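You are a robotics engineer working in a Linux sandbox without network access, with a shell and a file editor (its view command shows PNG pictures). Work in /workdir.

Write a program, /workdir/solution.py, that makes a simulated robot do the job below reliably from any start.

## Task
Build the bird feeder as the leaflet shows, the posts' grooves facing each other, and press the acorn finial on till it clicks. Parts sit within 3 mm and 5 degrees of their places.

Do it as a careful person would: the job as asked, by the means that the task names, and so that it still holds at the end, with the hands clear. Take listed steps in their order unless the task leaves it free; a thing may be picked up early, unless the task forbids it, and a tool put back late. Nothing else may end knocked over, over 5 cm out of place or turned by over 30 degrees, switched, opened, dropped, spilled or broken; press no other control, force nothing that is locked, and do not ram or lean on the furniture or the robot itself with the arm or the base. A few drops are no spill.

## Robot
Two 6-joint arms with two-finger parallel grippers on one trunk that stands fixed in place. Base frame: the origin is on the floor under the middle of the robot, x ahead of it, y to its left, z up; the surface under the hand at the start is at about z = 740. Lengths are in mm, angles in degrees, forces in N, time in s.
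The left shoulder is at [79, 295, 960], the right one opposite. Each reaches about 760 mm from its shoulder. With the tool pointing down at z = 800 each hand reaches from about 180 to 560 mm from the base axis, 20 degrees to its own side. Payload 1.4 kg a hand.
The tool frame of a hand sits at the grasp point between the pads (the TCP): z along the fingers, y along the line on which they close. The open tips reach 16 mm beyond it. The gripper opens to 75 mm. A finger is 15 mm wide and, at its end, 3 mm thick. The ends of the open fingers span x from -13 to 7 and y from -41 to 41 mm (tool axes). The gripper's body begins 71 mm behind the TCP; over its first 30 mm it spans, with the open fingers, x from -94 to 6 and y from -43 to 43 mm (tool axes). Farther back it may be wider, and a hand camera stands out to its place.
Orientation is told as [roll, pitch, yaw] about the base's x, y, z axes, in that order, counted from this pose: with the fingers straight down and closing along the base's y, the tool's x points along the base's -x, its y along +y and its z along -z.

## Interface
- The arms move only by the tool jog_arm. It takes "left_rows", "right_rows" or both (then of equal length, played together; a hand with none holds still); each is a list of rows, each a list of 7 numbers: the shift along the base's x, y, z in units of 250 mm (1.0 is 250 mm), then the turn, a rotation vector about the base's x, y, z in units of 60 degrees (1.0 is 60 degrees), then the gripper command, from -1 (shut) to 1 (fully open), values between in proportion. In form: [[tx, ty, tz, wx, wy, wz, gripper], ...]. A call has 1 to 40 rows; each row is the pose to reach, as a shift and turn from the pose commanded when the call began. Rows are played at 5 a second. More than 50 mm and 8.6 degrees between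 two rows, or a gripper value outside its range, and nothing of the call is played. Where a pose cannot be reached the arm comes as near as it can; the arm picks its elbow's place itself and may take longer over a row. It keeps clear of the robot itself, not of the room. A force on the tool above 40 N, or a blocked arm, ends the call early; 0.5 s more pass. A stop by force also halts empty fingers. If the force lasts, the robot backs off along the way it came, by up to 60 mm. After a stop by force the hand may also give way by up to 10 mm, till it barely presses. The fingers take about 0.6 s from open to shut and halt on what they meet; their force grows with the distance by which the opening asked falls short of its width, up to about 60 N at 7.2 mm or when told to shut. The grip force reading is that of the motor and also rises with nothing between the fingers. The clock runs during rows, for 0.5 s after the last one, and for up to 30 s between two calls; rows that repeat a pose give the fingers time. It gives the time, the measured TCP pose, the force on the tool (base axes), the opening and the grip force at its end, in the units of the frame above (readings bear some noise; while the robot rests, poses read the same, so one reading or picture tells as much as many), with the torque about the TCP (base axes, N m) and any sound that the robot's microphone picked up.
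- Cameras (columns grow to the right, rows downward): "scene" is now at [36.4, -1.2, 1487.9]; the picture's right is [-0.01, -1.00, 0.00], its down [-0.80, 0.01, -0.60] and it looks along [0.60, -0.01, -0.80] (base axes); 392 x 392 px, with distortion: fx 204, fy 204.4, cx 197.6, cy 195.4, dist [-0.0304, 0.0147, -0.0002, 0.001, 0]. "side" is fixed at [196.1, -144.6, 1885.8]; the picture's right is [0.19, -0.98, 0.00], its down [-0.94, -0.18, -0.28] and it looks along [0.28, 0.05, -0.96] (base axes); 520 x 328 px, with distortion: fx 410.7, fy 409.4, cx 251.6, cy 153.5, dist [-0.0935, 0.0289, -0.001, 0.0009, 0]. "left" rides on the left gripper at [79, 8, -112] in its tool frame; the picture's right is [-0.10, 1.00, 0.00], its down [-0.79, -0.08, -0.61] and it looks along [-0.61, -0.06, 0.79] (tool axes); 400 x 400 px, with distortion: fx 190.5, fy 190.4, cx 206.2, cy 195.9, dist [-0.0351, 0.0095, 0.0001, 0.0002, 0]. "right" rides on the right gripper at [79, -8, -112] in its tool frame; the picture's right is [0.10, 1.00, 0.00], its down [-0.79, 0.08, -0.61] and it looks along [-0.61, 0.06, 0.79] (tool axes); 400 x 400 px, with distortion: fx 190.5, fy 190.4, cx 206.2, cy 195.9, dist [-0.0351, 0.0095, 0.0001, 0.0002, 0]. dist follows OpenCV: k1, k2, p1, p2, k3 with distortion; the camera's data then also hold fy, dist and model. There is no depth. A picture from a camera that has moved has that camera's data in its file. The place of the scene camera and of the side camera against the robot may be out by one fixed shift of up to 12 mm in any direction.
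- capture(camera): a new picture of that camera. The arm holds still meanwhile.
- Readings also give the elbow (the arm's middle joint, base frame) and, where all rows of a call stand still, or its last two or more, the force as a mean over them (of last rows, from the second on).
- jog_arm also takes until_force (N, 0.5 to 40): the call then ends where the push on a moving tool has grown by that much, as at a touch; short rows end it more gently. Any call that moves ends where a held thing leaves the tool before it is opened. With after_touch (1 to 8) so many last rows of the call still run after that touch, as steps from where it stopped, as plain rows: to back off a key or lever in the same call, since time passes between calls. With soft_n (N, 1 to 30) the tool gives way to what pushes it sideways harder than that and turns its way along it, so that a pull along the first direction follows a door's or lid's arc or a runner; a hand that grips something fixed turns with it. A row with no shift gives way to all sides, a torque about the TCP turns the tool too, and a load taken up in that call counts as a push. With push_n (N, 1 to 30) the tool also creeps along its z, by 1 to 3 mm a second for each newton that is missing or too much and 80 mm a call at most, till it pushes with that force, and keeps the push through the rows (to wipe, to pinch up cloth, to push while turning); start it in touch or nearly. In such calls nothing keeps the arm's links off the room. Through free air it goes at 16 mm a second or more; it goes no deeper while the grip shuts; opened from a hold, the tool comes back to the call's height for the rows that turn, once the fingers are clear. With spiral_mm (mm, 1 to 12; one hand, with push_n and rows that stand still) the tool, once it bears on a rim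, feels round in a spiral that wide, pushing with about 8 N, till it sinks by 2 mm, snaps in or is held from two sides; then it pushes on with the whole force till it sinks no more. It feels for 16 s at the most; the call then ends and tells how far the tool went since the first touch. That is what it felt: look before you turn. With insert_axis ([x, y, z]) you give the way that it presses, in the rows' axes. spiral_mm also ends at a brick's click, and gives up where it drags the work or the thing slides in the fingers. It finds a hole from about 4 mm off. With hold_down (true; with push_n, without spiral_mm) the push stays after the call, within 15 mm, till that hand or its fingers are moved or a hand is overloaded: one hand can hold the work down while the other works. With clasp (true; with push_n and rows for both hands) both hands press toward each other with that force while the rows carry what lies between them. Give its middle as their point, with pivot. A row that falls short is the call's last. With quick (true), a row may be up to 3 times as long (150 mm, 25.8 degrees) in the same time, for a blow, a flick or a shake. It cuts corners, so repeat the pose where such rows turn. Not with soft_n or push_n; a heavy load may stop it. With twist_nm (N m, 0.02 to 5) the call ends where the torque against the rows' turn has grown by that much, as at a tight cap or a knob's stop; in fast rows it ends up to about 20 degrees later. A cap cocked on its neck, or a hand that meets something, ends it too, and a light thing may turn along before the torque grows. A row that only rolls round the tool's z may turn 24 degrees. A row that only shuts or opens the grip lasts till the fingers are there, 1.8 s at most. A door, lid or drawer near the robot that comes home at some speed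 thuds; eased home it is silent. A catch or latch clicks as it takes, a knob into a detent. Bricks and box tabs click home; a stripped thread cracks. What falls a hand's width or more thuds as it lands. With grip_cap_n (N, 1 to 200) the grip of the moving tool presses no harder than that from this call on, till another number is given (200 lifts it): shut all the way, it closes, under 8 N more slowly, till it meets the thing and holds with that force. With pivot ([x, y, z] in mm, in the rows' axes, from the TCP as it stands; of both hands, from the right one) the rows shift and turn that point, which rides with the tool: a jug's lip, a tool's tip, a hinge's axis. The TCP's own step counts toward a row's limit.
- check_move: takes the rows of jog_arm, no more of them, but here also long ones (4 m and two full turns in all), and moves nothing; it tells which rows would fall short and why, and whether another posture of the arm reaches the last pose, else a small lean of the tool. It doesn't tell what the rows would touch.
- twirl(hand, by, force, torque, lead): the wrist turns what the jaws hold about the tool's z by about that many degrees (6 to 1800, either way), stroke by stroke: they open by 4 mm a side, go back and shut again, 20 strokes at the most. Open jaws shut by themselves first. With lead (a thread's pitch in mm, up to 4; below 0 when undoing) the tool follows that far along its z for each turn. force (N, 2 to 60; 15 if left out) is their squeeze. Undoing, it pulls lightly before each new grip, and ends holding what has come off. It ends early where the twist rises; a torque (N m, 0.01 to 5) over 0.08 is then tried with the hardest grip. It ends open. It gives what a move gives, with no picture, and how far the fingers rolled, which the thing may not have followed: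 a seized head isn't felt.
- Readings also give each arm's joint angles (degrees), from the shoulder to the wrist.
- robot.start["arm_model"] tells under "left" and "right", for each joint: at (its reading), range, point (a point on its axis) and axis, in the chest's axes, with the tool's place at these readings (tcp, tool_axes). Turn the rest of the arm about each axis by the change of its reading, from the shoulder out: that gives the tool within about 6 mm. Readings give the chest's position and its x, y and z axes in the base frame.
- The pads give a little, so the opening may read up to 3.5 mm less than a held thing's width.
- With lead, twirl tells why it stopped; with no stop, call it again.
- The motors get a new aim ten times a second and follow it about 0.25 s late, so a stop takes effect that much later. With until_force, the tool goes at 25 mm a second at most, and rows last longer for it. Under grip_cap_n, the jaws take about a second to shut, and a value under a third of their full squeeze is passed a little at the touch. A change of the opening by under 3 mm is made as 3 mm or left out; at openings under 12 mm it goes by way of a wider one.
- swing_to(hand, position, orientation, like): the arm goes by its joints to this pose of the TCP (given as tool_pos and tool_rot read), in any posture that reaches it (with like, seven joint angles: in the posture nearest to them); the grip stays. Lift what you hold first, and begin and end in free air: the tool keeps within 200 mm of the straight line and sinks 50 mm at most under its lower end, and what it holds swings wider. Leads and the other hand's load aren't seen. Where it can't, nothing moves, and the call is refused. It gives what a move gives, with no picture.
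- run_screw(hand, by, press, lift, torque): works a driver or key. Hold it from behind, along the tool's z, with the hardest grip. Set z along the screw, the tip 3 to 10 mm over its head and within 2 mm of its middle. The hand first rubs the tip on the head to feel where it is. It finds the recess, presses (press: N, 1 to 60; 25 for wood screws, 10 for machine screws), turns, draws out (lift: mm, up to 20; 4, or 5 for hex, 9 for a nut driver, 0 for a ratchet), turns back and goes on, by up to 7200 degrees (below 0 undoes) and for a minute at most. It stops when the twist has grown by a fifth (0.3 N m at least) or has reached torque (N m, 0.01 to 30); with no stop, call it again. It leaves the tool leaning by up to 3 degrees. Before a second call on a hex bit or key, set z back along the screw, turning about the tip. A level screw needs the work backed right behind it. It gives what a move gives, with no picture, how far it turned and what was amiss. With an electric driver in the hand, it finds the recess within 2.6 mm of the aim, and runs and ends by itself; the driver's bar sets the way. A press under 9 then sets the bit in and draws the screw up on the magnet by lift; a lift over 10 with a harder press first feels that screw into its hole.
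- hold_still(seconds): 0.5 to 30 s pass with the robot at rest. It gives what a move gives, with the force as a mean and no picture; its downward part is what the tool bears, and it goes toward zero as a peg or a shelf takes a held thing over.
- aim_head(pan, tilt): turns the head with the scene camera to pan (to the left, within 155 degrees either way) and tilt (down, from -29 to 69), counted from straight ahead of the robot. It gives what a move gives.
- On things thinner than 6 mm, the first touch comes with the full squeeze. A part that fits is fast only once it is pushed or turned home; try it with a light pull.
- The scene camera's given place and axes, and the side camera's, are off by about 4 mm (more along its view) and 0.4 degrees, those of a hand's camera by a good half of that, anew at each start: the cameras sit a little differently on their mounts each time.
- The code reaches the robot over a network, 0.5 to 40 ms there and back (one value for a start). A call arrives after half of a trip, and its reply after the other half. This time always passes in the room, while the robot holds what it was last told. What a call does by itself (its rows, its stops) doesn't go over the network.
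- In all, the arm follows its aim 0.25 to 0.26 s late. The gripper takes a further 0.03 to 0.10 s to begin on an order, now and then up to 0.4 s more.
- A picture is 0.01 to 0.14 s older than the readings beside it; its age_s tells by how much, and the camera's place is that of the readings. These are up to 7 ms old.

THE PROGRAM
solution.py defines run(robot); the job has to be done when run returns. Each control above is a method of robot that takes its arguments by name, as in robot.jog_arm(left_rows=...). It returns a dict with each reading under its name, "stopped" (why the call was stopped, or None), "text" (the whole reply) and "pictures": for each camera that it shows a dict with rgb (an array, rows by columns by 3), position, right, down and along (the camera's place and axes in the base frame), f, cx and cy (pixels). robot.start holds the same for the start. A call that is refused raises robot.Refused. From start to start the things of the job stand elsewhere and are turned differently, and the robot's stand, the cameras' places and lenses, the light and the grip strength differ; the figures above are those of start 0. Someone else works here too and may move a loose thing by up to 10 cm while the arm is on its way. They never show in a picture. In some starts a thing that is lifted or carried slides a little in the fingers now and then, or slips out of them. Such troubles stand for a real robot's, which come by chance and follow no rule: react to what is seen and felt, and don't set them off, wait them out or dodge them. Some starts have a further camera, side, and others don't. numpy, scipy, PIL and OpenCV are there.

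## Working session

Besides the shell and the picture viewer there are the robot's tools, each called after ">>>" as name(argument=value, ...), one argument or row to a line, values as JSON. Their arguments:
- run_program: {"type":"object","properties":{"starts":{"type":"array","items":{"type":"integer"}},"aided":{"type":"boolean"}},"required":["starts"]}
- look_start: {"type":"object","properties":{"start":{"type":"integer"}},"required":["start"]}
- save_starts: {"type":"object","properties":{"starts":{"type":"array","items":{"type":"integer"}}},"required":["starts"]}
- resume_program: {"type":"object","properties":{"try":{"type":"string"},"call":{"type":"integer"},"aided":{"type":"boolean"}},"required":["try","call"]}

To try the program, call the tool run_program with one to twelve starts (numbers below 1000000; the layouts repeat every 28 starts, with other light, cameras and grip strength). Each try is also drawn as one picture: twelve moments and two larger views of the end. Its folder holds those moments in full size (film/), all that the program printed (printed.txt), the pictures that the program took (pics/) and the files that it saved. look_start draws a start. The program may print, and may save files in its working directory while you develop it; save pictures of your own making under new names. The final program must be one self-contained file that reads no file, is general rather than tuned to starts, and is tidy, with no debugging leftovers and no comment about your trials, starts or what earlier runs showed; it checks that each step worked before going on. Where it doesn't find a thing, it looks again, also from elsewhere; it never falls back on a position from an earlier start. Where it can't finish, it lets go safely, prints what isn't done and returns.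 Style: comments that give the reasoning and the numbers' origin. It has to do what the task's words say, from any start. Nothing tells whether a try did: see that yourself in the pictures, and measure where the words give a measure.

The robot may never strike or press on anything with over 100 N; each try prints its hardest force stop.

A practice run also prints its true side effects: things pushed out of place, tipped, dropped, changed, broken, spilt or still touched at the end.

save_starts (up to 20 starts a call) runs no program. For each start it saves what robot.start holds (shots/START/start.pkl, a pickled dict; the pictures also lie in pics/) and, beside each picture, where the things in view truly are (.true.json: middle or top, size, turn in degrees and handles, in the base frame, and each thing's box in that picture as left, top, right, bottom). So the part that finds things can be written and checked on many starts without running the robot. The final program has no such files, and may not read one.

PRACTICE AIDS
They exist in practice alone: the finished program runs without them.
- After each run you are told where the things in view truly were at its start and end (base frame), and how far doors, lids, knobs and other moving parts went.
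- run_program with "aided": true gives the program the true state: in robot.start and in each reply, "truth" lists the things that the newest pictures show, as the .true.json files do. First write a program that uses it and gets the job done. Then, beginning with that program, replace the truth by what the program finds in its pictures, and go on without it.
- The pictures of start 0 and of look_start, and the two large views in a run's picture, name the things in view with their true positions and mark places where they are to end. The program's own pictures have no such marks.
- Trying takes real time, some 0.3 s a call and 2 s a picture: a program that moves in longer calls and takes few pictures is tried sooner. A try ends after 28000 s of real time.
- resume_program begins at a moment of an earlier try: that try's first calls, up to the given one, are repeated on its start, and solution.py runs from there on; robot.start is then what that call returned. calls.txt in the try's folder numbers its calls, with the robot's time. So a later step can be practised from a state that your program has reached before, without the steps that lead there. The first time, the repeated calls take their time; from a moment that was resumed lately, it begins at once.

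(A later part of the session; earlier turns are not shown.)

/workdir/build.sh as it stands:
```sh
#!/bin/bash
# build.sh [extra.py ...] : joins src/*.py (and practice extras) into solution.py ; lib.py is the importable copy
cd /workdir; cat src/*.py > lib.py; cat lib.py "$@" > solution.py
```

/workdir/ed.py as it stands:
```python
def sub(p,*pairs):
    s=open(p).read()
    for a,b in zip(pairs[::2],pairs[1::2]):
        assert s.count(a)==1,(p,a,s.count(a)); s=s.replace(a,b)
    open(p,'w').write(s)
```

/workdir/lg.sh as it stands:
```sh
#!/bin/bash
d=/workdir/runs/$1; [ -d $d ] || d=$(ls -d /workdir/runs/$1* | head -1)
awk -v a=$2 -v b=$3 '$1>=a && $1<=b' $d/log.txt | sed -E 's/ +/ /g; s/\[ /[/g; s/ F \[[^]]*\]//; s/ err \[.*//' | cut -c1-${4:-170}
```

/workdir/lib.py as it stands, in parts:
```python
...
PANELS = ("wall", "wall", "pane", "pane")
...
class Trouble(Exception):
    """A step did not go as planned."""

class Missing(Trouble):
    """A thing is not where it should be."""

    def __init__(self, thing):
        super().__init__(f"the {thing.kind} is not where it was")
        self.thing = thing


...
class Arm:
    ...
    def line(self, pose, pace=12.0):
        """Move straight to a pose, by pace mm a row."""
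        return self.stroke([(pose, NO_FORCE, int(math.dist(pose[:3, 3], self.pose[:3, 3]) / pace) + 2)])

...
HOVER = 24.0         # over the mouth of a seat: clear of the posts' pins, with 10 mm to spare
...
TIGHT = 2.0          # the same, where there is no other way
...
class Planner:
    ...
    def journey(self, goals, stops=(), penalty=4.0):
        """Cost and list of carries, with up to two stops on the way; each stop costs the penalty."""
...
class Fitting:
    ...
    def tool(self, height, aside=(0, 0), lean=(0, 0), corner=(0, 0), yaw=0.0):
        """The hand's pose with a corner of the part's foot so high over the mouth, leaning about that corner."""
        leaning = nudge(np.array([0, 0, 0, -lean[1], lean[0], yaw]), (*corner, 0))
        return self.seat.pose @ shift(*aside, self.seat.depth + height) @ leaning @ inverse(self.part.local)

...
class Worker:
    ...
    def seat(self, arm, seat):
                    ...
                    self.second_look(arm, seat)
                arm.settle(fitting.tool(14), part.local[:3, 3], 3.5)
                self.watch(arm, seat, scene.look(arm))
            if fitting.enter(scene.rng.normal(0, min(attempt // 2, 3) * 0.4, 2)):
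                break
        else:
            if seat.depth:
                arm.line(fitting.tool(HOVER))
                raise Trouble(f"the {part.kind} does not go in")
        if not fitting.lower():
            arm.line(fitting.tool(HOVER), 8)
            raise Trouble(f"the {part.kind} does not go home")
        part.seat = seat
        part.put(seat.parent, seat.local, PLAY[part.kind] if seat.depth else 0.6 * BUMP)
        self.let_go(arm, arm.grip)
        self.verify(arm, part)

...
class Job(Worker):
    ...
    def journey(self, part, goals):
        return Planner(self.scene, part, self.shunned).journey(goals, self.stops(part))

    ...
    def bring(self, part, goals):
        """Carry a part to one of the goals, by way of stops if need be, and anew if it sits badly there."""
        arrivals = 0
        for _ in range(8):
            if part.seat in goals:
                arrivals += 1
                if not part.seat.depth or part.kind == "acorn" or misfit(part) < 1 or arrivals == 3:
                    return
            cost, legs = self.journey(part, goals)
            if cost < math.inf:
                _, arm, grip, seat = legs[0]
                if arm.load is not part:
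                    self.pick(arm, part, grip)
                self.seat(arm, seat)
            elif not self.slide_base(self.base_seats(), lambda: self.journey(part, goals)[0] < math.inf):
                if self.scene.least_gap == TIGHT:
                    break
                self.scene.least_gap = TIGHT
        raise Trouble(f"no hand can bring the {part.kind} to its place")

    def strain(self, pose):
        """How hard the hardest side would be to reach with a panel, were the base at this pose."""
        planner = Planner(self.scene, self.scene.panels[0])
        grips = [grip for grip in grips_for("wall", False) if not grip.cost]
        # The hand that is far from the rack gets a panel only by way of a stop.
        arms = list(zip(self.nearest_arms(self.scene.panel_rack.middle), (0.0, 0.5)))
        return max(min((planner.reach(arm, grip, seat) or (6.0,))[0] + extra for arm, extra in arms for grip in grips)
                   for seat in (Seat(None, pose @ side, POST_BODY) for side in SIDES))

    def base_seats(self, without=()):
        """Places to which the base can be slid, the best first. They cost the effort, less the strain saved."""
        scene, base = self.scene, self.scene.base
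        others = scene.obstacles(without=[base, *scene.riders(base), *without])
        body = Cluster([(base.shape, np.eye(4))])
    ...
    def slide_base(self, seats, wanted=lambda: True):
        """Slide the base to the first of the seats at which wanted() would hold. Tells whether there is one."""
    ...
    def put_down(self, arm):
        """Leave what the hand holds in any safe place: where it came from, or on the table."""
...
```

```bash
cd /workdir && sed -n 80,140p dbg.py; cat sm.sh; ls runs/029_start134 | head -30; grep -h -i "again" runs/02[4-9]*/printed.txt runs/030*/printed.txt | sed 's/^[ 0-9.]*//' | cut -c1-90 | sort | uniq -c | sort -rn
```

```text
def print(*a, **k):
    if a and isinstance(a[0], str) and a[0] == 'Trying again, as':
        say('TROUBLE', a[1]); CTX.clear(); pickle.dump((TAP.calls, JOB[0]), open('tr_%d.pkl' % TAP.calls, 'wb')); a = (TAP.calls, a[1])
    _print(*a, **k)
JOB = []
wrap(Job, 'persist', before=lambda w, *a: JOB.__setitem__(slice(None), [w]))
wrap(Worker, 'drag', before=lambda w, arm, t, g, s: say('DRAG', arm.name, t.pose[:3, 3], '%.0f' % heading(t.pose), '->', s.pose[:3, 3], '%.0f' % heading(s.pose)), after=lambda r, w, arm, t, g, s: say('DRAGGED', t.pose[:3, 3], '%.0f' % heading(t.pose)))
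wrap(Worker, 'press', before=lambda w, p: say('PRESS'), after=lambda r, w, p: say('PRESSED', w.scene.clicked))
wrap(Fitting, 'sweep', before=lambda *a: say('  sweep'))
wrap(Worker, 'survey', after=lambda r, w: say('TINTS', [(p.kind, len(p.tints), round(float(np.median(p.tints or 9)), 2), p.middle[:2].round()) for p in w.scene.panels]))
wrap(Fitting, 'touch', before=lambda *a: say('  touch'))
wrap(Job, 'fit_next', after=lambda r, w: checkpoint(w, '%02d' % sum(t.fitted for t in w.scene.things)))
wrap(Worker, 'survey', after=lambda r, w: checkpoint(w, '00'))
import types
_m = types.ModuleType('solmod'); sys.modules['solmod'] = _m
for _k, _v in list(globals().items()):
    if isinstance(_v, type) and _v.__module__ == __name__: _v.__module__ = 'solmod'; setattr(_m, _k, _v)
def checkpoint(obj, name):
    pickle.dump((TAP.calls, obj), open('ck_%s.pkl' % name, 'wb')); say('CHECKPOINT', name)
    open('ck_%s.key' % name, 'w').write(_key(TAP.last))
def _key(r): return str([list(np.round(r[k], 0)) for k in ('left_tool_pos', 'right_tool_pos', 'left_tool_rot', 'right_tool_rot')])
def job_for(robot):
    import glob
    if robot.start['t'] < 1: return Job(robot)
    def far(f): return np.abs(np.array(eval(open(f).read(), {'np': np})) - np.array(eval(_key(robot.start), {'np': np}))).sum()
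    f = min(sorted(glob.glob('/workdir/runs/*/ck_*.key'))[::-1], key=far); print('resumed', f, far(f))
    w = restore(f[:-3] + 'pkl'); w.scene.take(robot.start); return w
def restore(path):
    calls, w = pickle.load(open(path, 'rb')); TAP.calls = calls
    w.robot = w.scene.robot = TAP
    for a in w.scene.arms: a.robot = TAP
    w.scene.__dict__.setdefault('least_gap', ROOMY)
    if not hasattr(w.scene, 'table_top'):
        P = Picture(pickle.load(open(path.rsplit('/', 1)[0] + '/shots.pkl', 'rb'))[0][1][1])
        w.scene.note_table(View(P, types.SimpleNamespace(pose=P.reported)))
    return w
wrap(Worker, 'recover', before=lambda w, t: say('RECOVER', t.kind, t.missed))
wrap(Worker, 'sits_in', after=lambda r, w, t, s: say('RECOVER sits', t.kind, r, s.pose[:3, 3]))
wrap(Worker, 'verify', after=lambda r, w, arm, t: t.seat and t.seat.depth and say('  misfit %.2f' % misfit(t), 'RECOVER' * int(misfit(t) > 0.8)))
real_run = run
def run(robot):
    global TAP
    TAP = Tap(robot); t0 = time.time(); c0 = time.process_time()
    try: practice(TAP)
    except Exception: traceback.print_exc(file=OUT); print(traceback.format_exc()[-400:])
    finally:
        print('calls', TAP.calls, 'pics', TAP.npic, 'sim %.0f real %.0f cpu %.0f' % (TAP.t, time.time() - t0, time.process_time() - c0)); OUT.flush()
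        pickle.dump(MOVES, open('moves.pkl', 'wb'))
        pickle.dump(SHOTS, open('shots.pkl', 'wb'))
        pickle.dump([(n, k, {a: b for a, b in r.items() if a != 'pictures'}) for n, k, r in LOG], open('calls.pkl', 'wb'))
#!/bin/bash
# sm.sh RUNPREFIX : one line per part
for r in /workdir/runs/$1*; do echo "== $r"; grep -E "PICK|ENTER|LOWER|SEATED|TROUBLE|Trouble|Error|SECOND|RELOC|RECOV|TINTS|DRAG|PRESS|!!|CHECKP" $r/log.txt | awk '{c=$1; $1=""; $2=""; 
 if ($3=="PICK") printf "\n%s %s %s%s", c, $4, substr($5,1,1), $7; else if ($3=="ENTER") printf " %s", ($5=="True"?"+":"-"); else if ($3=="LOWER") printf " %s", ($5=="True"?"home":"NOTHOME"); else if ($3=="SECOND") printf " 2nd"; else if ($3=="CHECKPOINT") printf " ck%s", c; else if ($3=="SEATED") {s=$0; sub(/ F .*/,"",s); sub(/ *SEATED rel/,"",s); gsub(/ +/," ",s); printf "%s", s} else printf "\n    %s%s", c, substr($0,1,200)}'; echo; done
calls.pkl
calls.txt
ck_00.key
ck_00.pkl
ck_01.key
ck_01.pkl
ck_02.key
ck_02.pkl
ck_03.key
ck_03.pkl
ck_04.key
ck_04.pkl
ck_05.key
ck_05.pkl
ck_06.key
ck_06.pkl
ck_07.key
ck_07.pkl
ck_08.key
ck_08.pkl
ck_09.key
ck_09.pkl
ck_10.key
ck_10.pkl
ck_11.key
ck_11.pkl
ck_12.key
ck_12.pkl
ck_99.key
ck_99.pkl
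```

```bash
cd /workdir && grep -H "TROUBLE" runs/02[4-9]*/log.txt runs/030*/log.txt | sed 's/runs\///; s/\/log.txt//' | cut -c1-120; ./lg.sh 030_start134 453 560 150 | grep -v "  pic\|  line" | head -90
```

```text
026_start22:  46  109.4 TROUBLE the acorn is not where it was
026_start22: 312  668.4 TROUBLE the roof is not where it was
026_start23: 255  525.9 TROUBLE the roof is not where it was
026_start24:  15   40.5 TROUBLE the cone is not where it was
026_start24: 279  583.2 TROUBLE the roof is not where it was
026_start25:  16   38.0 TROUBLE the cone is not where it was
026_start25: 289  570.5 TROUBLE the base is not where it was
026_start27:  43   81.4 TROUBLE the acorn is not where it was
026_start27: 207  418.1 TROUBLE the panel rack is not where it was
026_start27: 214  443.7 TROUBLE the panel rack is not where it was
026_start27: 256  551.9 TROUBLE the left arm cannot reach
026_start30: 211  451.2 TROUBLE the frame is not where it was
026_start30: 219  464.7 TROUBLE the frame is not where it was
026_start31:  17   47.0 TROUBLE the cone is not where it was
026_start32: 188  407.7 TROUBLE the wall does not go home
026_start32: 293  651.6 TROUBLE no hand can bring the roof to its place
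026_start32: 293  651.6 TROUBLE no hand can bring the roof to its place
026_start32: 293  651.6 TROUBLE no hand can bring the roof to its place
026_start32: 293  651.6 TROUBLE no hand can bring the roof to its place
026_start32: 293  651.6 TROUBLE no hand can bring the roof to its place
026_start32: 293  651.6 TROUBLE no hand can bring the roof to its place
026_start32: 293  651.6 TROUBLE no hand can bring the roof to its place
026_start32: 293  651.6 TROUBLE no hand can bring the roof to its place
026_start32: 293  651.6 TROUBLE no hand can bring the roof to its place
026_start54: 168  324.5 TROUBLE the left arm is held up
028_start120:  17   48.6 TROUBLE the cone is not where it was
028_start120: 184  380.6 TROUBLE the wall is not where it was
028_start122:  17   45.2 TROUBLE the cone is not where it was
028_start122: 122  238.6 TROUBLE the left hand met something
028_start125: 224  464.2 TROUBLE the roof is not where it was
028_start127: 336  703.7 TROUBLE the cupola is not where it was
028_start129: 357  766.4 TROUBLE the acorn is not where it was
029_start112: 190  385.9 TROUBLE the base is not where it was
029_start116: 189  384.6 TROUBLE the base is not where it was
029_start117: 311  626.4 TROUBLE the cupola is not where it was
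029_start117: 337  673.9 TROUBLE the acorn is not where it was
029_start133: 124  244.2 TROUBLE the left arm cannot reach
029_start134: 431  903.6 TROUBLE the acorn is not where it was
029_start134: 448  933.2 TROUBLE the acorn is not where it was
029_start134: 453  945.8 TROUBLE no hand can bring the acorn to its place
029_start134: 453  945.8 TROUBLE no hand can bring the acorn to its place
029_start134: 453  945.8 TROUBLE no hand can bring the acorn to its place
029_start134: 453  945.8 TROUBLE no hand can bring the acorn to its place
029_start134: 453  945.8 TROUBLE no hand can bring the acorn to its place
029_start134: 453  945.8 TROUBLE no hand can bring the acorn to its place
029_start134: 453  945.8 TROUBLE no hand can bring the acorn to its place
029_start139:  41   79.9 TROUBLE the acorn is not where it was
030_start134: 455  967.8 TROUBLE the acorn is not where it was
030_start134: 469  995.0 TROUBLE the acorn is not where it was
030_start134: 476 1010.3 TROUBLE the acorn is not where it was
030_start134: 529 1106.8 TROUBLE the acorn does not go in
030_start134: 541 1134.4 TROUBLE the left arm cannot reach
030_start134: 541 1134.4 TROUBLE no hand can bring the acorn to its place
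030_start134: 541 1134.4 TROUBLE no hand can bring the acorn to its place
030_start134: 541 1134.4 TROUBLE no hand can bring the acorn to its place
030_start134: 541 1134.4 TROUBLE no hand can bring the acorn to its place
 453 0.0 PICK acorn left tilt 43 [729.6 191.2 751.5]
 454 967.8 travel l [685.4 201.2 784. ] q [-7.8 63.7 59.9 8.7 -5.3 -4.1]
 455 967.8 pic 0 
 455 967.8 confirm acorn False 107/0.42/1.00/3 
 455 967.8 TROUBLE the acorn is not where it was
 455 967.8 RECOVER acorn 0
 456 970.0 line l miss [0.2 -0. 4.2] 
 456 970.0 RELOCATE acorn
 457 975.2 travel l [198.8 491.4 1010. ] q [54.4 7. 90.5 82.8 0.1 0.6]
 458 975.2 pic 1 panel:233/0.89/0 base:254/0.95/0 post :180/0.98/0 roof:295/0.78/0 
 458 975.2 find acorn True [751.9 192.8 751.5] 170
 459 980.8 travel l [715.1 199.3 830.5] q [-6.6 71.3 34.2 26.5 -11.2 -9.6]
 460 980.8 pic 2 
 460 980.8 find acorn True [728.2 190.1 751.5] -48
 460 980.8 PICK acorn left tilt 58 [728.2 190.1 751.5]
 461 984.6 travel l [692.2 189.4 783.6] q [-10.5 66.4 54.5 11.5 3.9 5.6]
 462 984.6 pic 3 
 462 984.6 confirm acorn True 120/0.57/0.62/12 
 463 986.4 line l miss [0.3 0.1 1.8] 
 464 986.4 pic 4 
 464 986.4 confirm acorn True 138/0.65/0.66/2 
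 465 988.2 line l miss [1.4 0.6 4.3] 
 466 989.3 line l miss [0.2 0.1 1.2] 
 467 990.8 grip 0 gap 21.1 
 468 992.3 grip 52.63272526569516 gap 52.1 
 469 995.0 line l miss [2. -1.2 4.7] 
 469 995.0 TROUBLE the acorn is not where it was
 469 995.0 RECOVER acorn 0
 470 997.1 line l miss [-0.9 0.1 1.9] 
 470 997.1 RELOCATE acorn
 471 1002.4 travel l [197. 491.4 1009.7] q [54.5 6.8 90.7 82.8 0.2 0.2]
 472 1002.4 pic 5 panel:233/0.89/0 base:254/0.95/0 post :180/1.00/0 roof:295/0.79/0 
 472 1002.4 find acorn True [751.5 186.9 751.5] 163
 473 1007.9 travel l [713.7 192.4 830.4] q [-7.3 71.1 34.7 26. -10.8 -9.3]
 474 1007.9 pic 6 
 474 1007.9 find acorn True [727.3 187.3 751.5] -13
 474 1007.9 PICK acorn left tilt 43 [727.3 187.3 751.5]
 475 1010.3 travel l [681.6 197.2 783.3] q [-8.3 63.3 60.6 8.6 -4.9 -3.1]
 476 1010.3 pic 7 
 476 1010.3 confirm acorn False 112/0.44/1.00/1 
 476 1010.3 TROUBLE the acorn is not where it was
 476 1010.3 RECOVER acorn 0
 477 1012.5 line l miss [0.3 -0. 2.4] 
 477 1012.5 RELOCATE acorn
 478 1017.7 travel l [197.1 492. 1009.6] q [54.6 6.8 90.7 82.6 0. 0.4]
 479 1017.7 pic 8 panel:233/0.89/0 base:254/0.93/0 post :180/0.98/0 roof:295/0.77/0 
 479 1017.7 find acorn True [726.6 185.9 751.5] 1
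 480 1023.0 travel l [692.9 205.7 827.8] q [-3.5 69.5 37.2 31.1 -26.3 -27.9]
 481 1023.0 pic 9 
 481 1023.0 find acorn True [729.9 186.6 751.5] -21
 481 1023.0 PICK acorn left tilt 43 [729.9 186.6 751.5]
 482 1025.2 travel l [687.4 203.5 784.1] q [-6.4 65.3 56.7 11.2 -11.9 -10.8]
 483 1025.2 pic 10 
 483 1025.2 confirm acorn True 113/0.72/0.95/7 
 484 1027.0 line l miss [-0.6 -1.6 0.3] 
 485 1027.0 pic 11 
 485 1027.0 confirm acorn True 124/0.55/1.00/6 
 486 1028.8 line l miss [0.6 -1. 2.3] 
 487 1029.9 line l miss [-0.5 0.1 1.2] 
 488 1031.4 grip 0 gap 21.1 
 489 1033.1 line l miss [-1.6 0.2 -3.9] 
 489 1033.1 SEAT acorn [482.6 -92.9 952.4]
 491 1045.6 travel l [479.6 -92.7 1010.7] q [-57.1 56.9 29.5 74.7 39. -114.4]
 492 1045.6 confirm base True 476/0.93/0.92/6 
 492 1045.6 pic 12 post :308/0.94/2 panel:445/0.94/3 roof:425/0.98/5 rel [-0.8 -1.7 28.2] [-1. 0.1 -0.1] gap 21.1
 492 1045.6 confirm acorn True 81/0.77/0.92/2 rel [-0.8 -2.1 20. ] [-0.8 -8. -0. ] gap 21.1 doubt [0.3, 0.3, 1.0, 0.7, 0.7, 1.1]
 492 1045.6 SECOND LOOK
 493 1052.8 travel r [347.2 -306.5 1019.5] q [-32.6 -3.3 117.1 69.9 76.7 90.9]
 494 1052.8 confirm base True 1105/0.91/0.88/4 
 494 1052.8 pic 13 panel:196/0.95/3 roof:572/0.95/1 rel [-0.5 -1.7 20.4] [-0.9 -8. -0.1] gap 21.1
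 494 1052.8 confirm acorn True 47/0.89/0.38/1 rel [-0.6 -1.8 19.8] [-1.2 -7.9 -0. ] gap 21.1 doubt [0.3, 0.3, 0.2, 0.6, 0.6, 1.1]
 495 1055.2 line l miss [-0.1 -0.1 1.8] rel [0.1 -0.1 22.2] [-0.1 -0.4 -0.3] gap 21.1 
 496 1055.2 confirm base True 429/0.96/0.95/1 
 496 1055.2 pic 14 post :343/0.93/1 panel:395/0.98/1 roof:371/0.97/3 rel [0.4 0.3 21.6] [-0.3 -0. -0.3] gap 21.1
 496 1055.2 confirm acorn True 81/0.79/0.92/1 rel [0.4 0.3 21.8] [-0.2 -0.3 -0.4] gap 21.1 doubt [0.3, 0.3, 0.5, 0.5, 0.5, 1.1]
 497 1058.2 stroke False corner [-1.5 0.2 -0.6] rel [-1.5 0.2 9.4] [0.7 0.7 0.3] gap 21.1
 497 1058.2 ENTER acorn False [0. 0.]
 498 1061.0 stroke False corner [-0.7 -0.7 -0.3] rel [-0.7 -0.7 9.7] [0.2 0.6 -0.1] gap 21.1
 498 1061.0 ENTER acorn False [0. 0.]
 499 1063.7 stroke False corner [-0.3 -0.2 -0.3] rel [-0.3 -0.2 9.7] [0.7 0.7 0.2] gap 21.1
 499 1063.7 ENTER acorn False [0.6 -0.2]
 500 1065.2 line l miss [-0. 0. -1.1] rel [-0.1 0. 35.1] [-0. 0.1 -0.2] gap 21.1 
 500 1065.2 SECOND LOOK
 501 1066.4 travel r [347.3 -309.8 1034.2] q [-33.2 -2.8 113.4 75.3 76.7 92.9]
 502 1066.4 confirm base True 1059/0.87/0.90/1 
 502 1066.4 pic 15 panel:278/0.96/1 roof:637/0.92/1 rel [-0.2 -0. 35.2] [-0. 0.1 -0.2] gap 21.1
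 502 1066.4 confirm acorn None 31/1.00/0.32/0 rel [-0.2 -0. 35.2] [-0. 0.1 -0.2] gap 21.1 doubt [0.7, 0.7, 0.8, 0.5, 0.5, 1.1]
 503 1067.9 travel r [347.8 -309.4 1033.5] q [-33.1 -2.4 113.3 75.3 76.7 92.7]
 504 1067.9 confirm base True 1063/0.89/0.90/1 
 504 1067.9 pic 16 panel:270/0.95/0 roof:637/0.93/0 rel [-0.2 -0. 35.2] [-0. 0.1 -0.2] gap 21.1
```

```bash
cd /workdir && rm -rf /tmp/src_030 && cp -r src /tmp/src_030 && python3 - <<'EOF'
from ed import sub
sub('src/50_arm.py', '''class Missing(Trouble):
''', '''class Jammed(Trouble):
    """A held part does not go into its seat."""


class Missing(Trouble):
''')
sub('src/85_skills.py', '''raise Trouble(f"the {part.kind} does not go in")''', '''raise Jammed(f"the {part.kind} does not go in")''')
sub('src/85_skills.py', '''raise Trouble(f"the {part.kind} does not go home")''', '''raise Jammed(f"the {part.kind} does not go home")''')
sub('src/90_job.py', '''                self.seat(arm, seat)
            elif not self.slide_base(self.base_seats(), lambda: self.journey(part, goals)[0] < math.inf):
                if self.scene.least_gap == TIGHT:
                    break
                self.scene.least_gap = TIGHT
        raise Trouble(f"no hand can bring the {part.kind} to its place")
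''', '''                try:
                    self.seat(arm, seat)
                except Jammed:
                    self.lay_down(part)
                    raise
            elif not (self.lay_down(part)
                      or self.slide_base(self.base_seats(), lambda: self.journey(part, goals)[0] < math.inf)):
                if self.scene.least_gap == TIGHT:
                    break
                self.scene.least_gap = TIGHT
        raise Trouble(f"no hand can bring the {part.kind} to its place")

    def lay_down(self, part):
        """Put down a part that may lie askew in the fingers, unless it would topple. Tells whether it did."""
        for arm in self.scene.arms:
            if arm.load is part and part.kind not in ("post", *PANELS):
                self.put_down(arm)
                return arm.load is None
        return False
''')
EOF
./build.sh dbg.py prog.py && python3 /tmp/unused.py; awk 'length>120' lib.py | head; cat prog.py
```

```text
never read: ['run']
long lines []
def practice(robot):
    job = job_for(robot)
    globals()['Job'], real = (lambda robot: job), Job
    try: real_run(robot)
    finally: globals()['Job'] = real
```

>>> resume_program(
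  try="029_start134",
  call=453,
)

```text
start 134: the program ran to its end; ended at 1060 s after 47 calls; force stops 0; side effects: none; picture: runs/031_start134/film.png
truly, at the start (base frame, mm): feeder base middle [559.0, -67.0, 758.0], turned -94.0 degrees; seed cone middle [367.0, -186.0, 758.0], turned 100.0 degrees; grooved post middle [566.0, 259.0, 813.0], turned -93.0 degrees; grooved post middle [563.0, 199.0, 813.0], turned -93.0 degrees; grooved post middle [560.0, 139.0, 813.0], turned -93.0 degrees; grooved post middle [557.0, 79.0, 813.0], turned -93.0 degrees; port wall middle [413.0, 341.0, 797.0], turned -3.0 degrees; window pane middle [407.0, 222.0, 797.0], turned -3.0 degrees; port wall middle [410.0, 282.0, 797.0], turned -3.0 degrees; window pane middle [404.0, 162.0, 797.0], turned -3.0 degrees; top frame middle [420.0, -390.0, 746.0], turned -75.0 degrees; feeder roof middle [637.0, -499.0, 787.0], turned 140.0 degrees; round cupola roof middle [457.0, -235.0, 749.0], turned 14.0 degrees; acorn finial middle [391.0, -117.0, 752.0], turned -50.0 degrees; panel rack middle [409.0, 252.0, 754.0], turned -93.0 degrees; post rack middle [561.0, 169.0, 753.0], turned -93.0 degrees
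truly, at the end (base frame, mm): feeder base middle [485.0, -88.0, 758.0], turned -136.0 degrees; grooved post middle [414.0, -87.0, 811.0], turned -46.0 degrees; grooved post middle [487.0, -17.0, 811.0], turned -137.0 degrees; grooved post middle [484.0, -159.0, 811.0], turned 44.0 degrees; port wall middle [450.0, -53.0, 813.0], turned 43.0 degrees; feeder roof middle [485.0, -89.0, 915.0], turned -136.0 degrees; round cupola roof middle [485.0, -89.0, 943.0], turned 39.0 degrees; acorn finial middle [485.0, -89.0, 970.0], turned -61.0 degrees; panel rack middle [408.0, 252.0, 754.0], turned -93.0 degrees
resumed /workdir/runs/029_start134/ck_99.key 0.0
455 the acorn is not where it was
The feeder is built, and the acorn has clicked.
calls 500 pics 13 sim 1060 real 178 cpu 24
```

```bash
cd /workdir && cat > prog_jam.py <<'EOF'
_enter, _count = Fitting.enter, {}
def _jam(f, aside):
    k = f.part.kind
    if k not in ('post', *PANELS):
        _count[k] = _count.get(k, 0) + 1
        if _count[k] == 1:
            f.arm.line(f.tool(HOVER)); raise Jammed('forced jam of the ' + k)
    return _enter(f, aside)
Fitting.enter = _jam
EOF
./build.sh dbg.py prog.py prog_jam.py && python3 -c "import solution"
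```

```text
(no output)
```

>>> run_program(
  starts=[140,141,142,143],
)

```text
start 140: the program ran to its end; ended at 970 s after 477 calls; force stops 0; side effects: none; picture: runs/032_start140/film.png
truly, at the start (base frame, mm): feeder base middle [483.0, -33.0, 758.0], turned -1.0 degrees; seed cone middle [563.0, -239.0, 758.0], turned -150.0 degrees; grooved post middle [652.0, 326.0, 813.0], turned -88.0 degrees; grooved post middle [654.0, 266.0, 813.0], turned -88.0 degrees; grooved post middle [656.0, 206.0, 813.0], turned -88.0 degrees; grooved post middle [658.0, 146.0, 813.0], turned -88.0 degrees; port wall middle [366.0, 320.0, 797.0], turned 5.0 degrees; window pane middle [377.0, 200.0, 797.0], turned 5.0 degrees; port wall middle [372.0, 260.0, 797.0], turned 5.0 degrees; window pane middle [383.0, 141.0, 797.0], turned 5.0 degrees; top frame middle [487.0, -485.0, 746.0], turned -113.0 degrees; feeder roof middle [709.0, -407.0, 787.0], turned 60.0 degrees; round cupola roof middle [420.0, -267.0, 749.0], turned -95.0 degrees; acorn finial middle [623.0, -171.0, 752.0], turned -22.0 degrees; panel rack middle [374.0, 230.0, 754.0], turned -85.0 degrees; post rack middle [655.0, 236.0, 753.0], turned -88.0 degrees
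truly, at the end (base frame, mm): feeder base middle [445.0, -34.0, 758.0], turned 11.0 degrees; seed cone middle [446.0, -34.0, 782.0], turned -82.0 degrees; grooved post middle [386.0, 6.0, 811.0], turned -79.0 degrees; grooved post middle [405.0, -93.0, 811.0], turned 10.0 degrees; grooved post middle [485.0, 25.0, 811.0], turned -169.0 degrees; grooved post middle [503.0, -74.0, 811.0], turned 101.0 degrees; port wall middle [436.0, 16.0, 813.0], turned 10.0 degrees; window pane middle [396.0, -43.0, 813.0], turned -79.0 degrees; port wall middle [455.0, -83.0, 813.0], turned 11.0 degrees; window pane middle [494.0, -24.0, 813.0], turned -79.0 degrees; top frame middle [445.0, -34.0, 870.0], turned -79.0 degrees; feeder roof middle [446.0, -34.0, 915.0], turned 101.0 degrees; round cupola roof middle [445.0, -34.0, 943.0], turned -68.0 degrees; acorn finial middle [446.0, -34.0, 970.0], turned 58.0 degrees; panel rack middle [374.0, 230.0, 754.0], turned -85.0 degrees
33 forced jam of the cone
317 forced jam of the frame
335 forced jam of the roof
377 forced jam of the cupola
399 the acorn is not where it was
442 forced jam of the acorn
The feeder is built, and the acorn has clicked.
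calls 477 pics 134 sim 970 real 1325 cpu 73

start 141: the program ran to its end; ended at 809 s after 411 calls; force stops 0; side effects: none; picture: runs/032_start141/film.png
truly, at the start (base frame, mm): feeder base middle [420.0, -60.0, 758.0], turned -1.0 degrees; seed cone middle [570.0, 86.0, 758.0], turned -31.0 degrees; grooved post middle [475.0, 438.0, 813.0], turned -76.0 degrees; grooved post middle [490.0, 380.0, 813.0], turned -76.0 degrees; grooved post middle [504.0, 322.0, 813.0], turned -76.0 degrees; grooved post middle [519.0, 264.0, 813.0], turned -76.0 degrees; port wall middle [356.0, 350.0, 797.0], turned -4.0 degrees; window pane middle [348.0, 230.0, 797.0], turned -4.0 degrees; port wall middle [352.0, 290.0, 797.0], turned -4.0 degrees; window pane middle [343.0, 170.0, 797.0], turned -4.0 degrees; top frame middle [400.0, -289.0, 746.0], turned 5.0 degrees; feeder roof middle [678.0, -262.0, 787.0], turned 72.0 degrees; round cupola roof middle [613.0, -87.0, 749.0], turned 11.0 degrees; acorn finial middle [620.0, 3.0, 752.0], turned -60.0 degrees; panel rack middle [350.0, 260.0, 754.0], turned -94.0 degrees; post rack middle [497.0, 351.0, 753.0], turned -76.0 degrees
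truly, at the end (base frame, mm): feeder base middle [420.0, -60.0, 758.0], turned -1.0 degrees; seed cone middle [420.0, -60.0, 782.0], turned -36.0 degrees; grooved post middle [371.0, -10.0, 811.0], turned -91.0 degrees; grooved post middle [369.0, -110.0, 811.0], turned -1.0 degrees; grooved post middle [471.0, -11.0, 811.0], turned 179.0 degrees; grooved post middle [469.0, -112.0, 811.0], turned 89.0 degrees; port wall middle [370.0, -60.0, 813.0], turned -91.0 degrees; window pane middle [420.0, -10.0, 813.0], turned -1.0 degrees; port wall middle [471.0, -62.0, 813.0], turned -91.0 degrees; window pane middle [418.0, -111.0, 813.0], turned -1.0 degrees; top frame middle [420.0, -61.0, 870.0], turned -1.0 degrees; feeder roof middle [419.0, -62.0, 915.0], turned 89.0 degrees; round cupola roof middle [419.0, -62.0, 943.0], turned 53.0 degrees; acorn finial middle [419.0, -62.0, 970.0], turned -166.0 degrees; panel rack middle [350.0, 259.0, 754.0], turned -94.0 degrees; post rack middle [496.0, 351.0, 753.0], turned -76.0 degrees
33 forced jam of the cone
220 the pane is not where it was
295 forced jam of the frame
314 forced jam of the roof
358 forced jam of the cupola
394 forced jam of the acorn
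The feeder is built, and the acorn has clicked.
calls 411 pics 118 sim 809 real 1134 cpu 50

start 142: the program ran to its end; ended at 867 s after 418 calls; force stops 0; side effects: none; picture: runs/032_start142/film.png
truly, at the start (base frame, mm): feeder base middle [376.0, -16.0, 758.0], turned 116.0 degrees; seed cone middle [516.0, -189.0, 758.0], turned 18.0 degrees; grooved post middle [437.0, 346.0, 813.0], turned -81.0 degrees; grooved post middle [446.0, 287.0, 813.0], turned -81.0 degrees; grooved post middle [455.0, 227.0, 813.0], turned -81.0 degrees; grooved post middle [464.0, 168.0, 813.0], turned -81.0 degrees; port wall middle [311.0, 357.0, 797.0], turned -17.0 degrees; window pane middle [276.0, 242.0, 797.0], turned -17.0 degrees; port wall middle [293.0, 299.0, 797.0], turned -17.0 degrees; window pane middle [259.0, 184.0, 797.0], turned -17.0 degrees; top frame middle [326.0, -362.0, 746.0], turned 77.0 degrees; feeder roof middle [539.0, -450.0, 787.0], turned -101.0 degrees; round cupola roof middle [403.0, -232.0, 749.0], turned 15.0 degrees; acorn finial middle [527.0, 27.0, 752.0], turned -88.0 degrees; panel rack middle [285.0, 270.0, 754.0], turned -107.0 degrees; post rack middle [451.0, 257.0, 753.0], turned -81.0 degrees
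truly, at the end (base frame, mm): feeder base middle [376.0, -15.0, 758.0], turned 116.0 degrees; seed cone middle [376.0, -16.0, 782.0], turned 13.0 degrees; grooved post middle [309.0, 7.0, 811.0], turned -63.0 degrees; grooved post middle [399.0, 52.0, 811.0], turned -154.0 degrees; grooved post middle [443.0, -38.0, 811.0], turned 116.0 degrees; grooved post middle [354.0, -83.0, 811.0], turned 25.0 degrees; port wall middle [399.0, -59.0, 813.0], turned -153.0 degrees; window pane middle [421.0, 8.0, 813.0], turned -63.0 degrees; port wall middle [355.0, 30.0, 813.0], turned -154.0 degrees; window pane middle [332.0, -37.0, 813.0], turned -63.0 degrees; top frame middle [376.0, -15.0, 870.0], turned -153.0 degrees; feeder roof middle [375.0, -15.0, 915.0], turned -63.0 degrees; round cupola roof middle [376.0, -15.0, 943.0], turned 82.0 degrees; acorn finial middle [375.0, -15.0, 970.0], turned -170.0 degrees; panel rack middle [285.0, 270.0, 754.0], turned -107.0 degrees; post rack middle [450.0, 257.0, 753.0], turned -81.0 degrees
17 the cone is not where it was
40 forced jam of the cone
292 forced jam of the frame
310 forced jam of the roof
350 forced jam of the cupola
402 forced jam of the acorn
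The feeder is built, and the acorn has clicked.
calls 418 pics 114 sim 867 real 1212 cpu 51

start 143: the program ran to its end; ended at 865 s after 441 calls; force stops 0; side effects: none; picture: runs/032_start143/film.png
truly, at the start (base frame, mm): feeder base middle [519.0, -35.0, 758.0], turned 179.0 degrees; seed cone middle [340.0, -59.0, 758.0], turned 132.0 degrees; grooved post middle [628.0, 308.0, 813.0], turned -111.0 degrees; grooved post middle [606.0, 252.0, 813.0], turned -111.0 degrees; grooved post middle [584.0, 196.0, 813.0], turned -111.0 degrees; grooved post middle [562.0, 140.0, 813.0], turned -111.0 degrees; port wall middle [447.0, 315.0, 797.0], turned -5.0 degrees; window pane middle [437.0, 195.0, 797.0], turned -5.0 degrees; port wall middle [442.0, 255.0, 797.0], turned -5.0 degrees; window pane middle [432.0, 136.0, 797.0], turned -5.0 degrees; top frame middle [345.0, -336.0, 746.0], turned 95.0 degrees; feeder roof middle [542.0, -489.0, 787.0], turned -9.0 degrees; round cupola roof middle [531.0, -223.0, 749.0], turned -140.0 degrees; acorn finial middle [469.0, -356.0, 752.0], turned -177.0 degrees; panel rack middle [440.0, 225.0, 754.0], turned -95.0 degrees; post rack middle [595.0, 224.0, 753.0], turned -111.0 degrees
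truly, at the end (base frame, mm): feeder base middle [479.0, -37.0, 758.0], turned -168.0 degrees; seed cone middle [480.0, -37.0, 782.0], turned 142.0 degrees; grooved post middle [420.0, 2.0, 811.0], turned -79.0 degrees; grooved post middle [440.0, -96.0, 811.0], turned 12.0 degrees; grooved post middle [518.0, 22.0, 811.0], turned -168.0 degrees; grooved post middle [538.0, -76.0, 811.0], turned 102.0 degrees; port wall middle [489.0, -86.0, 813.0], turned 12.0 degrees; window pane middle [527.0, -26.0, 813.0], turned -79.0 degrees; port wall middle [469.0, 12.0, 813.0], turned 11.0 degrees; window pane middle [430.0, -46.0, 813.0], turned -79.0 degrees; top frame middle [478.0, -37.0, 870.0], turned 102.0 degrees; feeder roof middle [478.0, -37.0, 915.0], turned 12.0 degrees; round cupola roof middle [477.0, -38.0, 943.0], turned -108.0 degrees; acorn finial middle [478.0, -37.0, 970.0], turned -131.0 degrees; panel rack middle [440.0, 225.0, 754.0], turned -95.0 degrees
33 forced jam of the cone
312 forced jam of the frame
331 forced jam of the roof
374 forced jam of the cupola
397 forced jam of the acorn
The feeder is built, and the acorn has clicked.
calls 441 pics 123 sim 865 real 1227 cpu 58
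```

```bash
cd /workdir && ls runs/032_start141 | grep -v "^ck_\|^tr_"; ls runs/032_start141/film | head -30
```

```text
calls.pkl
calls.txt
film
film.png
log.txt
moves.pkl
pics
printed.txt
shots.pkl
solution.py
00_0s.png
01_23s.png
02_66s.png
03_88s.png
04_139s.png
05_183s.png
06_264s.png
07_329s.png
08_460s.png
09_578s.png
10_756s.png
11_809s.png
```

```bash
cd /workdir && sed -n 1,175p src/10_geometry.py
```

```text
"""Builds the bird feeder in the leaflet's order: cone, posts, walls, panes, frame, roof, cupola, acorn.

The readings are out by millimetres and degrees, while the seats leave a part about 1 mm. So:
- Every part has a small 3-D model. Its edges are fitted to each picture, and one Kalman filter
  turns these fits into the poses of the parts, the cameras and the hands against each other.
- A planner chooses the hand and the grip for each part. Where no single grip serves at both ends,
  the part is put down on the way and taken anew, or the base is slid to a better place.
- The last millimetre is left to the soft wrists: a part goes in corner first, led by its seat.
- Each grip and each seating is checked by the readings and by a new picture. A thing that is
  not where it should be is searched for, and the step is done again.
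"""

import contextlib
import copy
import functools
import itertools
import math

import cv2
import numpy as np
from scipy.spatial import ConvexHull

# ---------------------------------------------------------------------------
# Geometry. Poses are 4 x 4 matrices; lengths in mm, angles in degrees.
# ---------------------------------------------------------------------------

RAD = math.pi / 180
UP = np.array([0.0, 0.0, 1.0])
CORNERS = ((1, 1), (-1, 1), (-1, -1), (1, -1))


def shift(x=0.0, y=0.0, z=0.0):
    M = np.eye(4)
    M[:3, 3] = x, y, z
    return M


def turn(axis, angle):
    i, j = {"x": (1, 2), "y": (2, 0), "z": (0, 1)}[axis]
    M = np.eye(4)
    M[i, i] = M[j, j] = math.cos(angle * RAD)
    M[j, i] = math.sin(angle * RAD)
    M[i, j] = -M[j, i]
    return M


def inverse(M):
    N = np.eye(4)
    N[:3, :3] = M[:3, :3].T
    N[:3, 3] = -M[:3, 3] @ M[:3, :3]
    return N


def carry(M, points):
    return np.asarray(points) @ M[:3, :3].T + M[:3, 3]


def nudge(step, pivot=(0.0, 0.0, 0.0)):
    """The pose change that turns by step[3:] about pivot and shifts by step[:3]."""
    M = np.eye(4)
    M[:3, :3] = cv2.Rodrigues(np.asarray(step[3:], float) * RAD)[0]
    M[:3, 3] = step[:3] + (pivot - M[:3, :3] @ pivot)
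    return M


def rotation_vector(M):
    R = M[:3, :3]
    axis = np.array([R[2, 1] - R[1, 2], R[0, 2] - R[2, 0], R[1, 0] - R[0, 1]]) / 2
    sine, cosine = np.linalg.norm(axis), (np.trace(R) - 1) / 2
    if sine < 1e-6:
        return axis / RAD if cosine > 0 else cv2.Rodrigues(R.copy())[0].ravel() / RAD
    return axis / sine * math.atan2(sine, cosine) / RAD


def difference(A, B):
    """Shift and rotation vector, in the outer frame's axes, that take B to A."""
    return np.concatenate([A[:3, 3] - B[:3, 3], rotation_vector(A @ inverse(B))])


def blend(A, B, share):
    return nudge(difference(B, A) * share, A[:3, 3]) @ A


def angle_between(u, v):
    return math.acos(np.clip(u @ v / np.linalg.norm(u) / np.linalg.norm(v), -1, 1)) / RAD


def heading(M):
    return math.atan2(M[1, 0], M[0, 0]) / RAD


def cross_matrix(v):
    return np.array([[0, -v[2], v[1]], [v[2], 0, -v[0]], [-v[1], v[0], 0]])


def twists(frame):
    """Twists about the world's origin for unit shifts along, and turns about, a frame's axes."""
    out = np.zeros((6, 6))
    out[:3, :3] = out[3:, 3:] = frame[:3, :3]
    out[:3, 3:] = cross_matrix(frame[:3, 3]) @ frame[:3, :3] * RAD
    return out


# ---------------------------------------------------------------------------
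# Arm kinematics. Lengths and ranges are those of robot.start["arm_model"];
# signs are chosen so that one set of formulas serves both arms.
# ---------------------------------------------------------------------------

TOOL_DOWN = np.diag([-1.0, 1.0, -1.0, 1.0])
WRIST_TO_TCP = np.array([44.0, 0.0, 166.3])
UPPER_ARM, FOREARM, FOREARM_BEND, WRIST_LINK = 264.0, math.hypot(245, 60), math.atan2(60, 245), 74.0
# The elbow is straight at 13.8 degrees and is kept from it, as it would flip there.
JOINT_LOW = np.array([-140.0, -88.0, 18.0, -88.0, -88.0, -118.0])
JOINT_HIGH = np.array([140.0, 118.0, 175.0, 88.0, 88.0, 118.0])


def from_roll_pitch_yaw(position, angles):
    return shift(*position) @ turn("z", angles[2]) @ turn("y", angles[1]) @ turn("x", angles[0]) @ TOOL_DOWN


def chain(side, q):
    """Points on the six joint axes, their directions, and the tool's pose."""
    waist = shift(60, 300 * side, 960) @ turn("z", q[0])
    upper = waist @ shift(20) @ turn("y", q[1])
    fore = upper @ shift(z=UPPER_ARM) @ turn("y", q[2] - 90)
    link = fore @ shift(245, 0, 60) @ turn("y", q[3] - 90)
    wrist = link @ shift(z=-WRIST_LINK) @ turn("x", q[4])
    tool = wrist @ turn("z", q[5]) @ TOOL_DOWN @ shift(*WRIST_TO_TCP)
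    points = np.array([M[:3, 3] for M in (waist, upper, fore, link, wrist, wrist)])
    axes = np.array([UP, upper[:3, 1], fore[:3, 1], link[:3, 1], wrist[:3, 0], wrist[:3, 2]])
    return points, axes, tool


def jacobian(side, q, point):
    """Shift of a point that rides with the tool, and the tool's turn, per degree of each joint."""
    points, axes, _ = chain(side, q)
    return np.vstack([np.cross(axes, point - points).T * RAD, axes.T])


def joint_angles(side, tool):
    """Closed-form inverse of chain(), elbow up; None beyond the arm's length."""
    x, y, z = tool[:3, 3] - tool[:3, :3] @ WRIST_TO_TCP - (60, 300 * side, 960)
    yaw = math.atan2(y, x) / RAD
    M = turn("z", -yaw) @ tool @ TOOL_DOWN
    pitch = math.atan2(M[0, 2], M[2, 2])
    out = math.hypot(x, y) - 20 + WRIST_LINK * math.sin(pitch)
    up = z + WRIST_LINK * math.cos(pitch)
    cosine = (out ** 2 + up ** 2 - UPPER_ARM ** 2 - FOREARM ** 2) / (2 * UPPER_ARM * FOREARM)
    if abs(cosine) > 1:
        return None
    bend = math.acos(cosine)
    shoulder = math.atan2(out, up) - math.atan2(FOREARM * math.sin(bend), UPPER_ARM + FOREARM * cosine)
    elbow = bend + FOREARM_BEND
    rest = (shoulder, elbow, pitch + math.pi - shoulder - elbow,
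            math.asin(max(-1.0, min(1.0, -M[1, 2]))), math.atan2(M[1, 0], M[1, 1]))
    return np.array([yaw] + [a / RAD for a in rest])


def own_weight_torques(side, q):
    """Torques (N m) of the arm's weight about its joints; rough masses do, they only shape the sag."""
    points, axes, tool = chain(side, q)
    masses = ((1.5, (points[1] + points[2]) / 2), (1.0, (points[2] + points[3]) / 2),
              (0.45, (points[3] + points[4]) / 2), (1.2, carry(tool, (-40, 0, -105))))
    torques = np.zeros(6)
    for link, (mass, centre) in zip((2, 3, 4, 6), masses):
        lever = centre - points[:link]
        torques[:link] += mass * 0.00981 * (lever[:, 0] * axes[:link, 1] - lever[:, 1] * axes[:link, 0])
    return torques


def joint_room(q):
    """Degrees from the nearest joint limit."""
    return min((q - JOINT_LOW).min(), (JOINT_HIGH - q).min())
```

```bash
cd /workdir && ./build.sh dbg.py prog.py && python3 -c "import solution"
```

```text
(no output)
```

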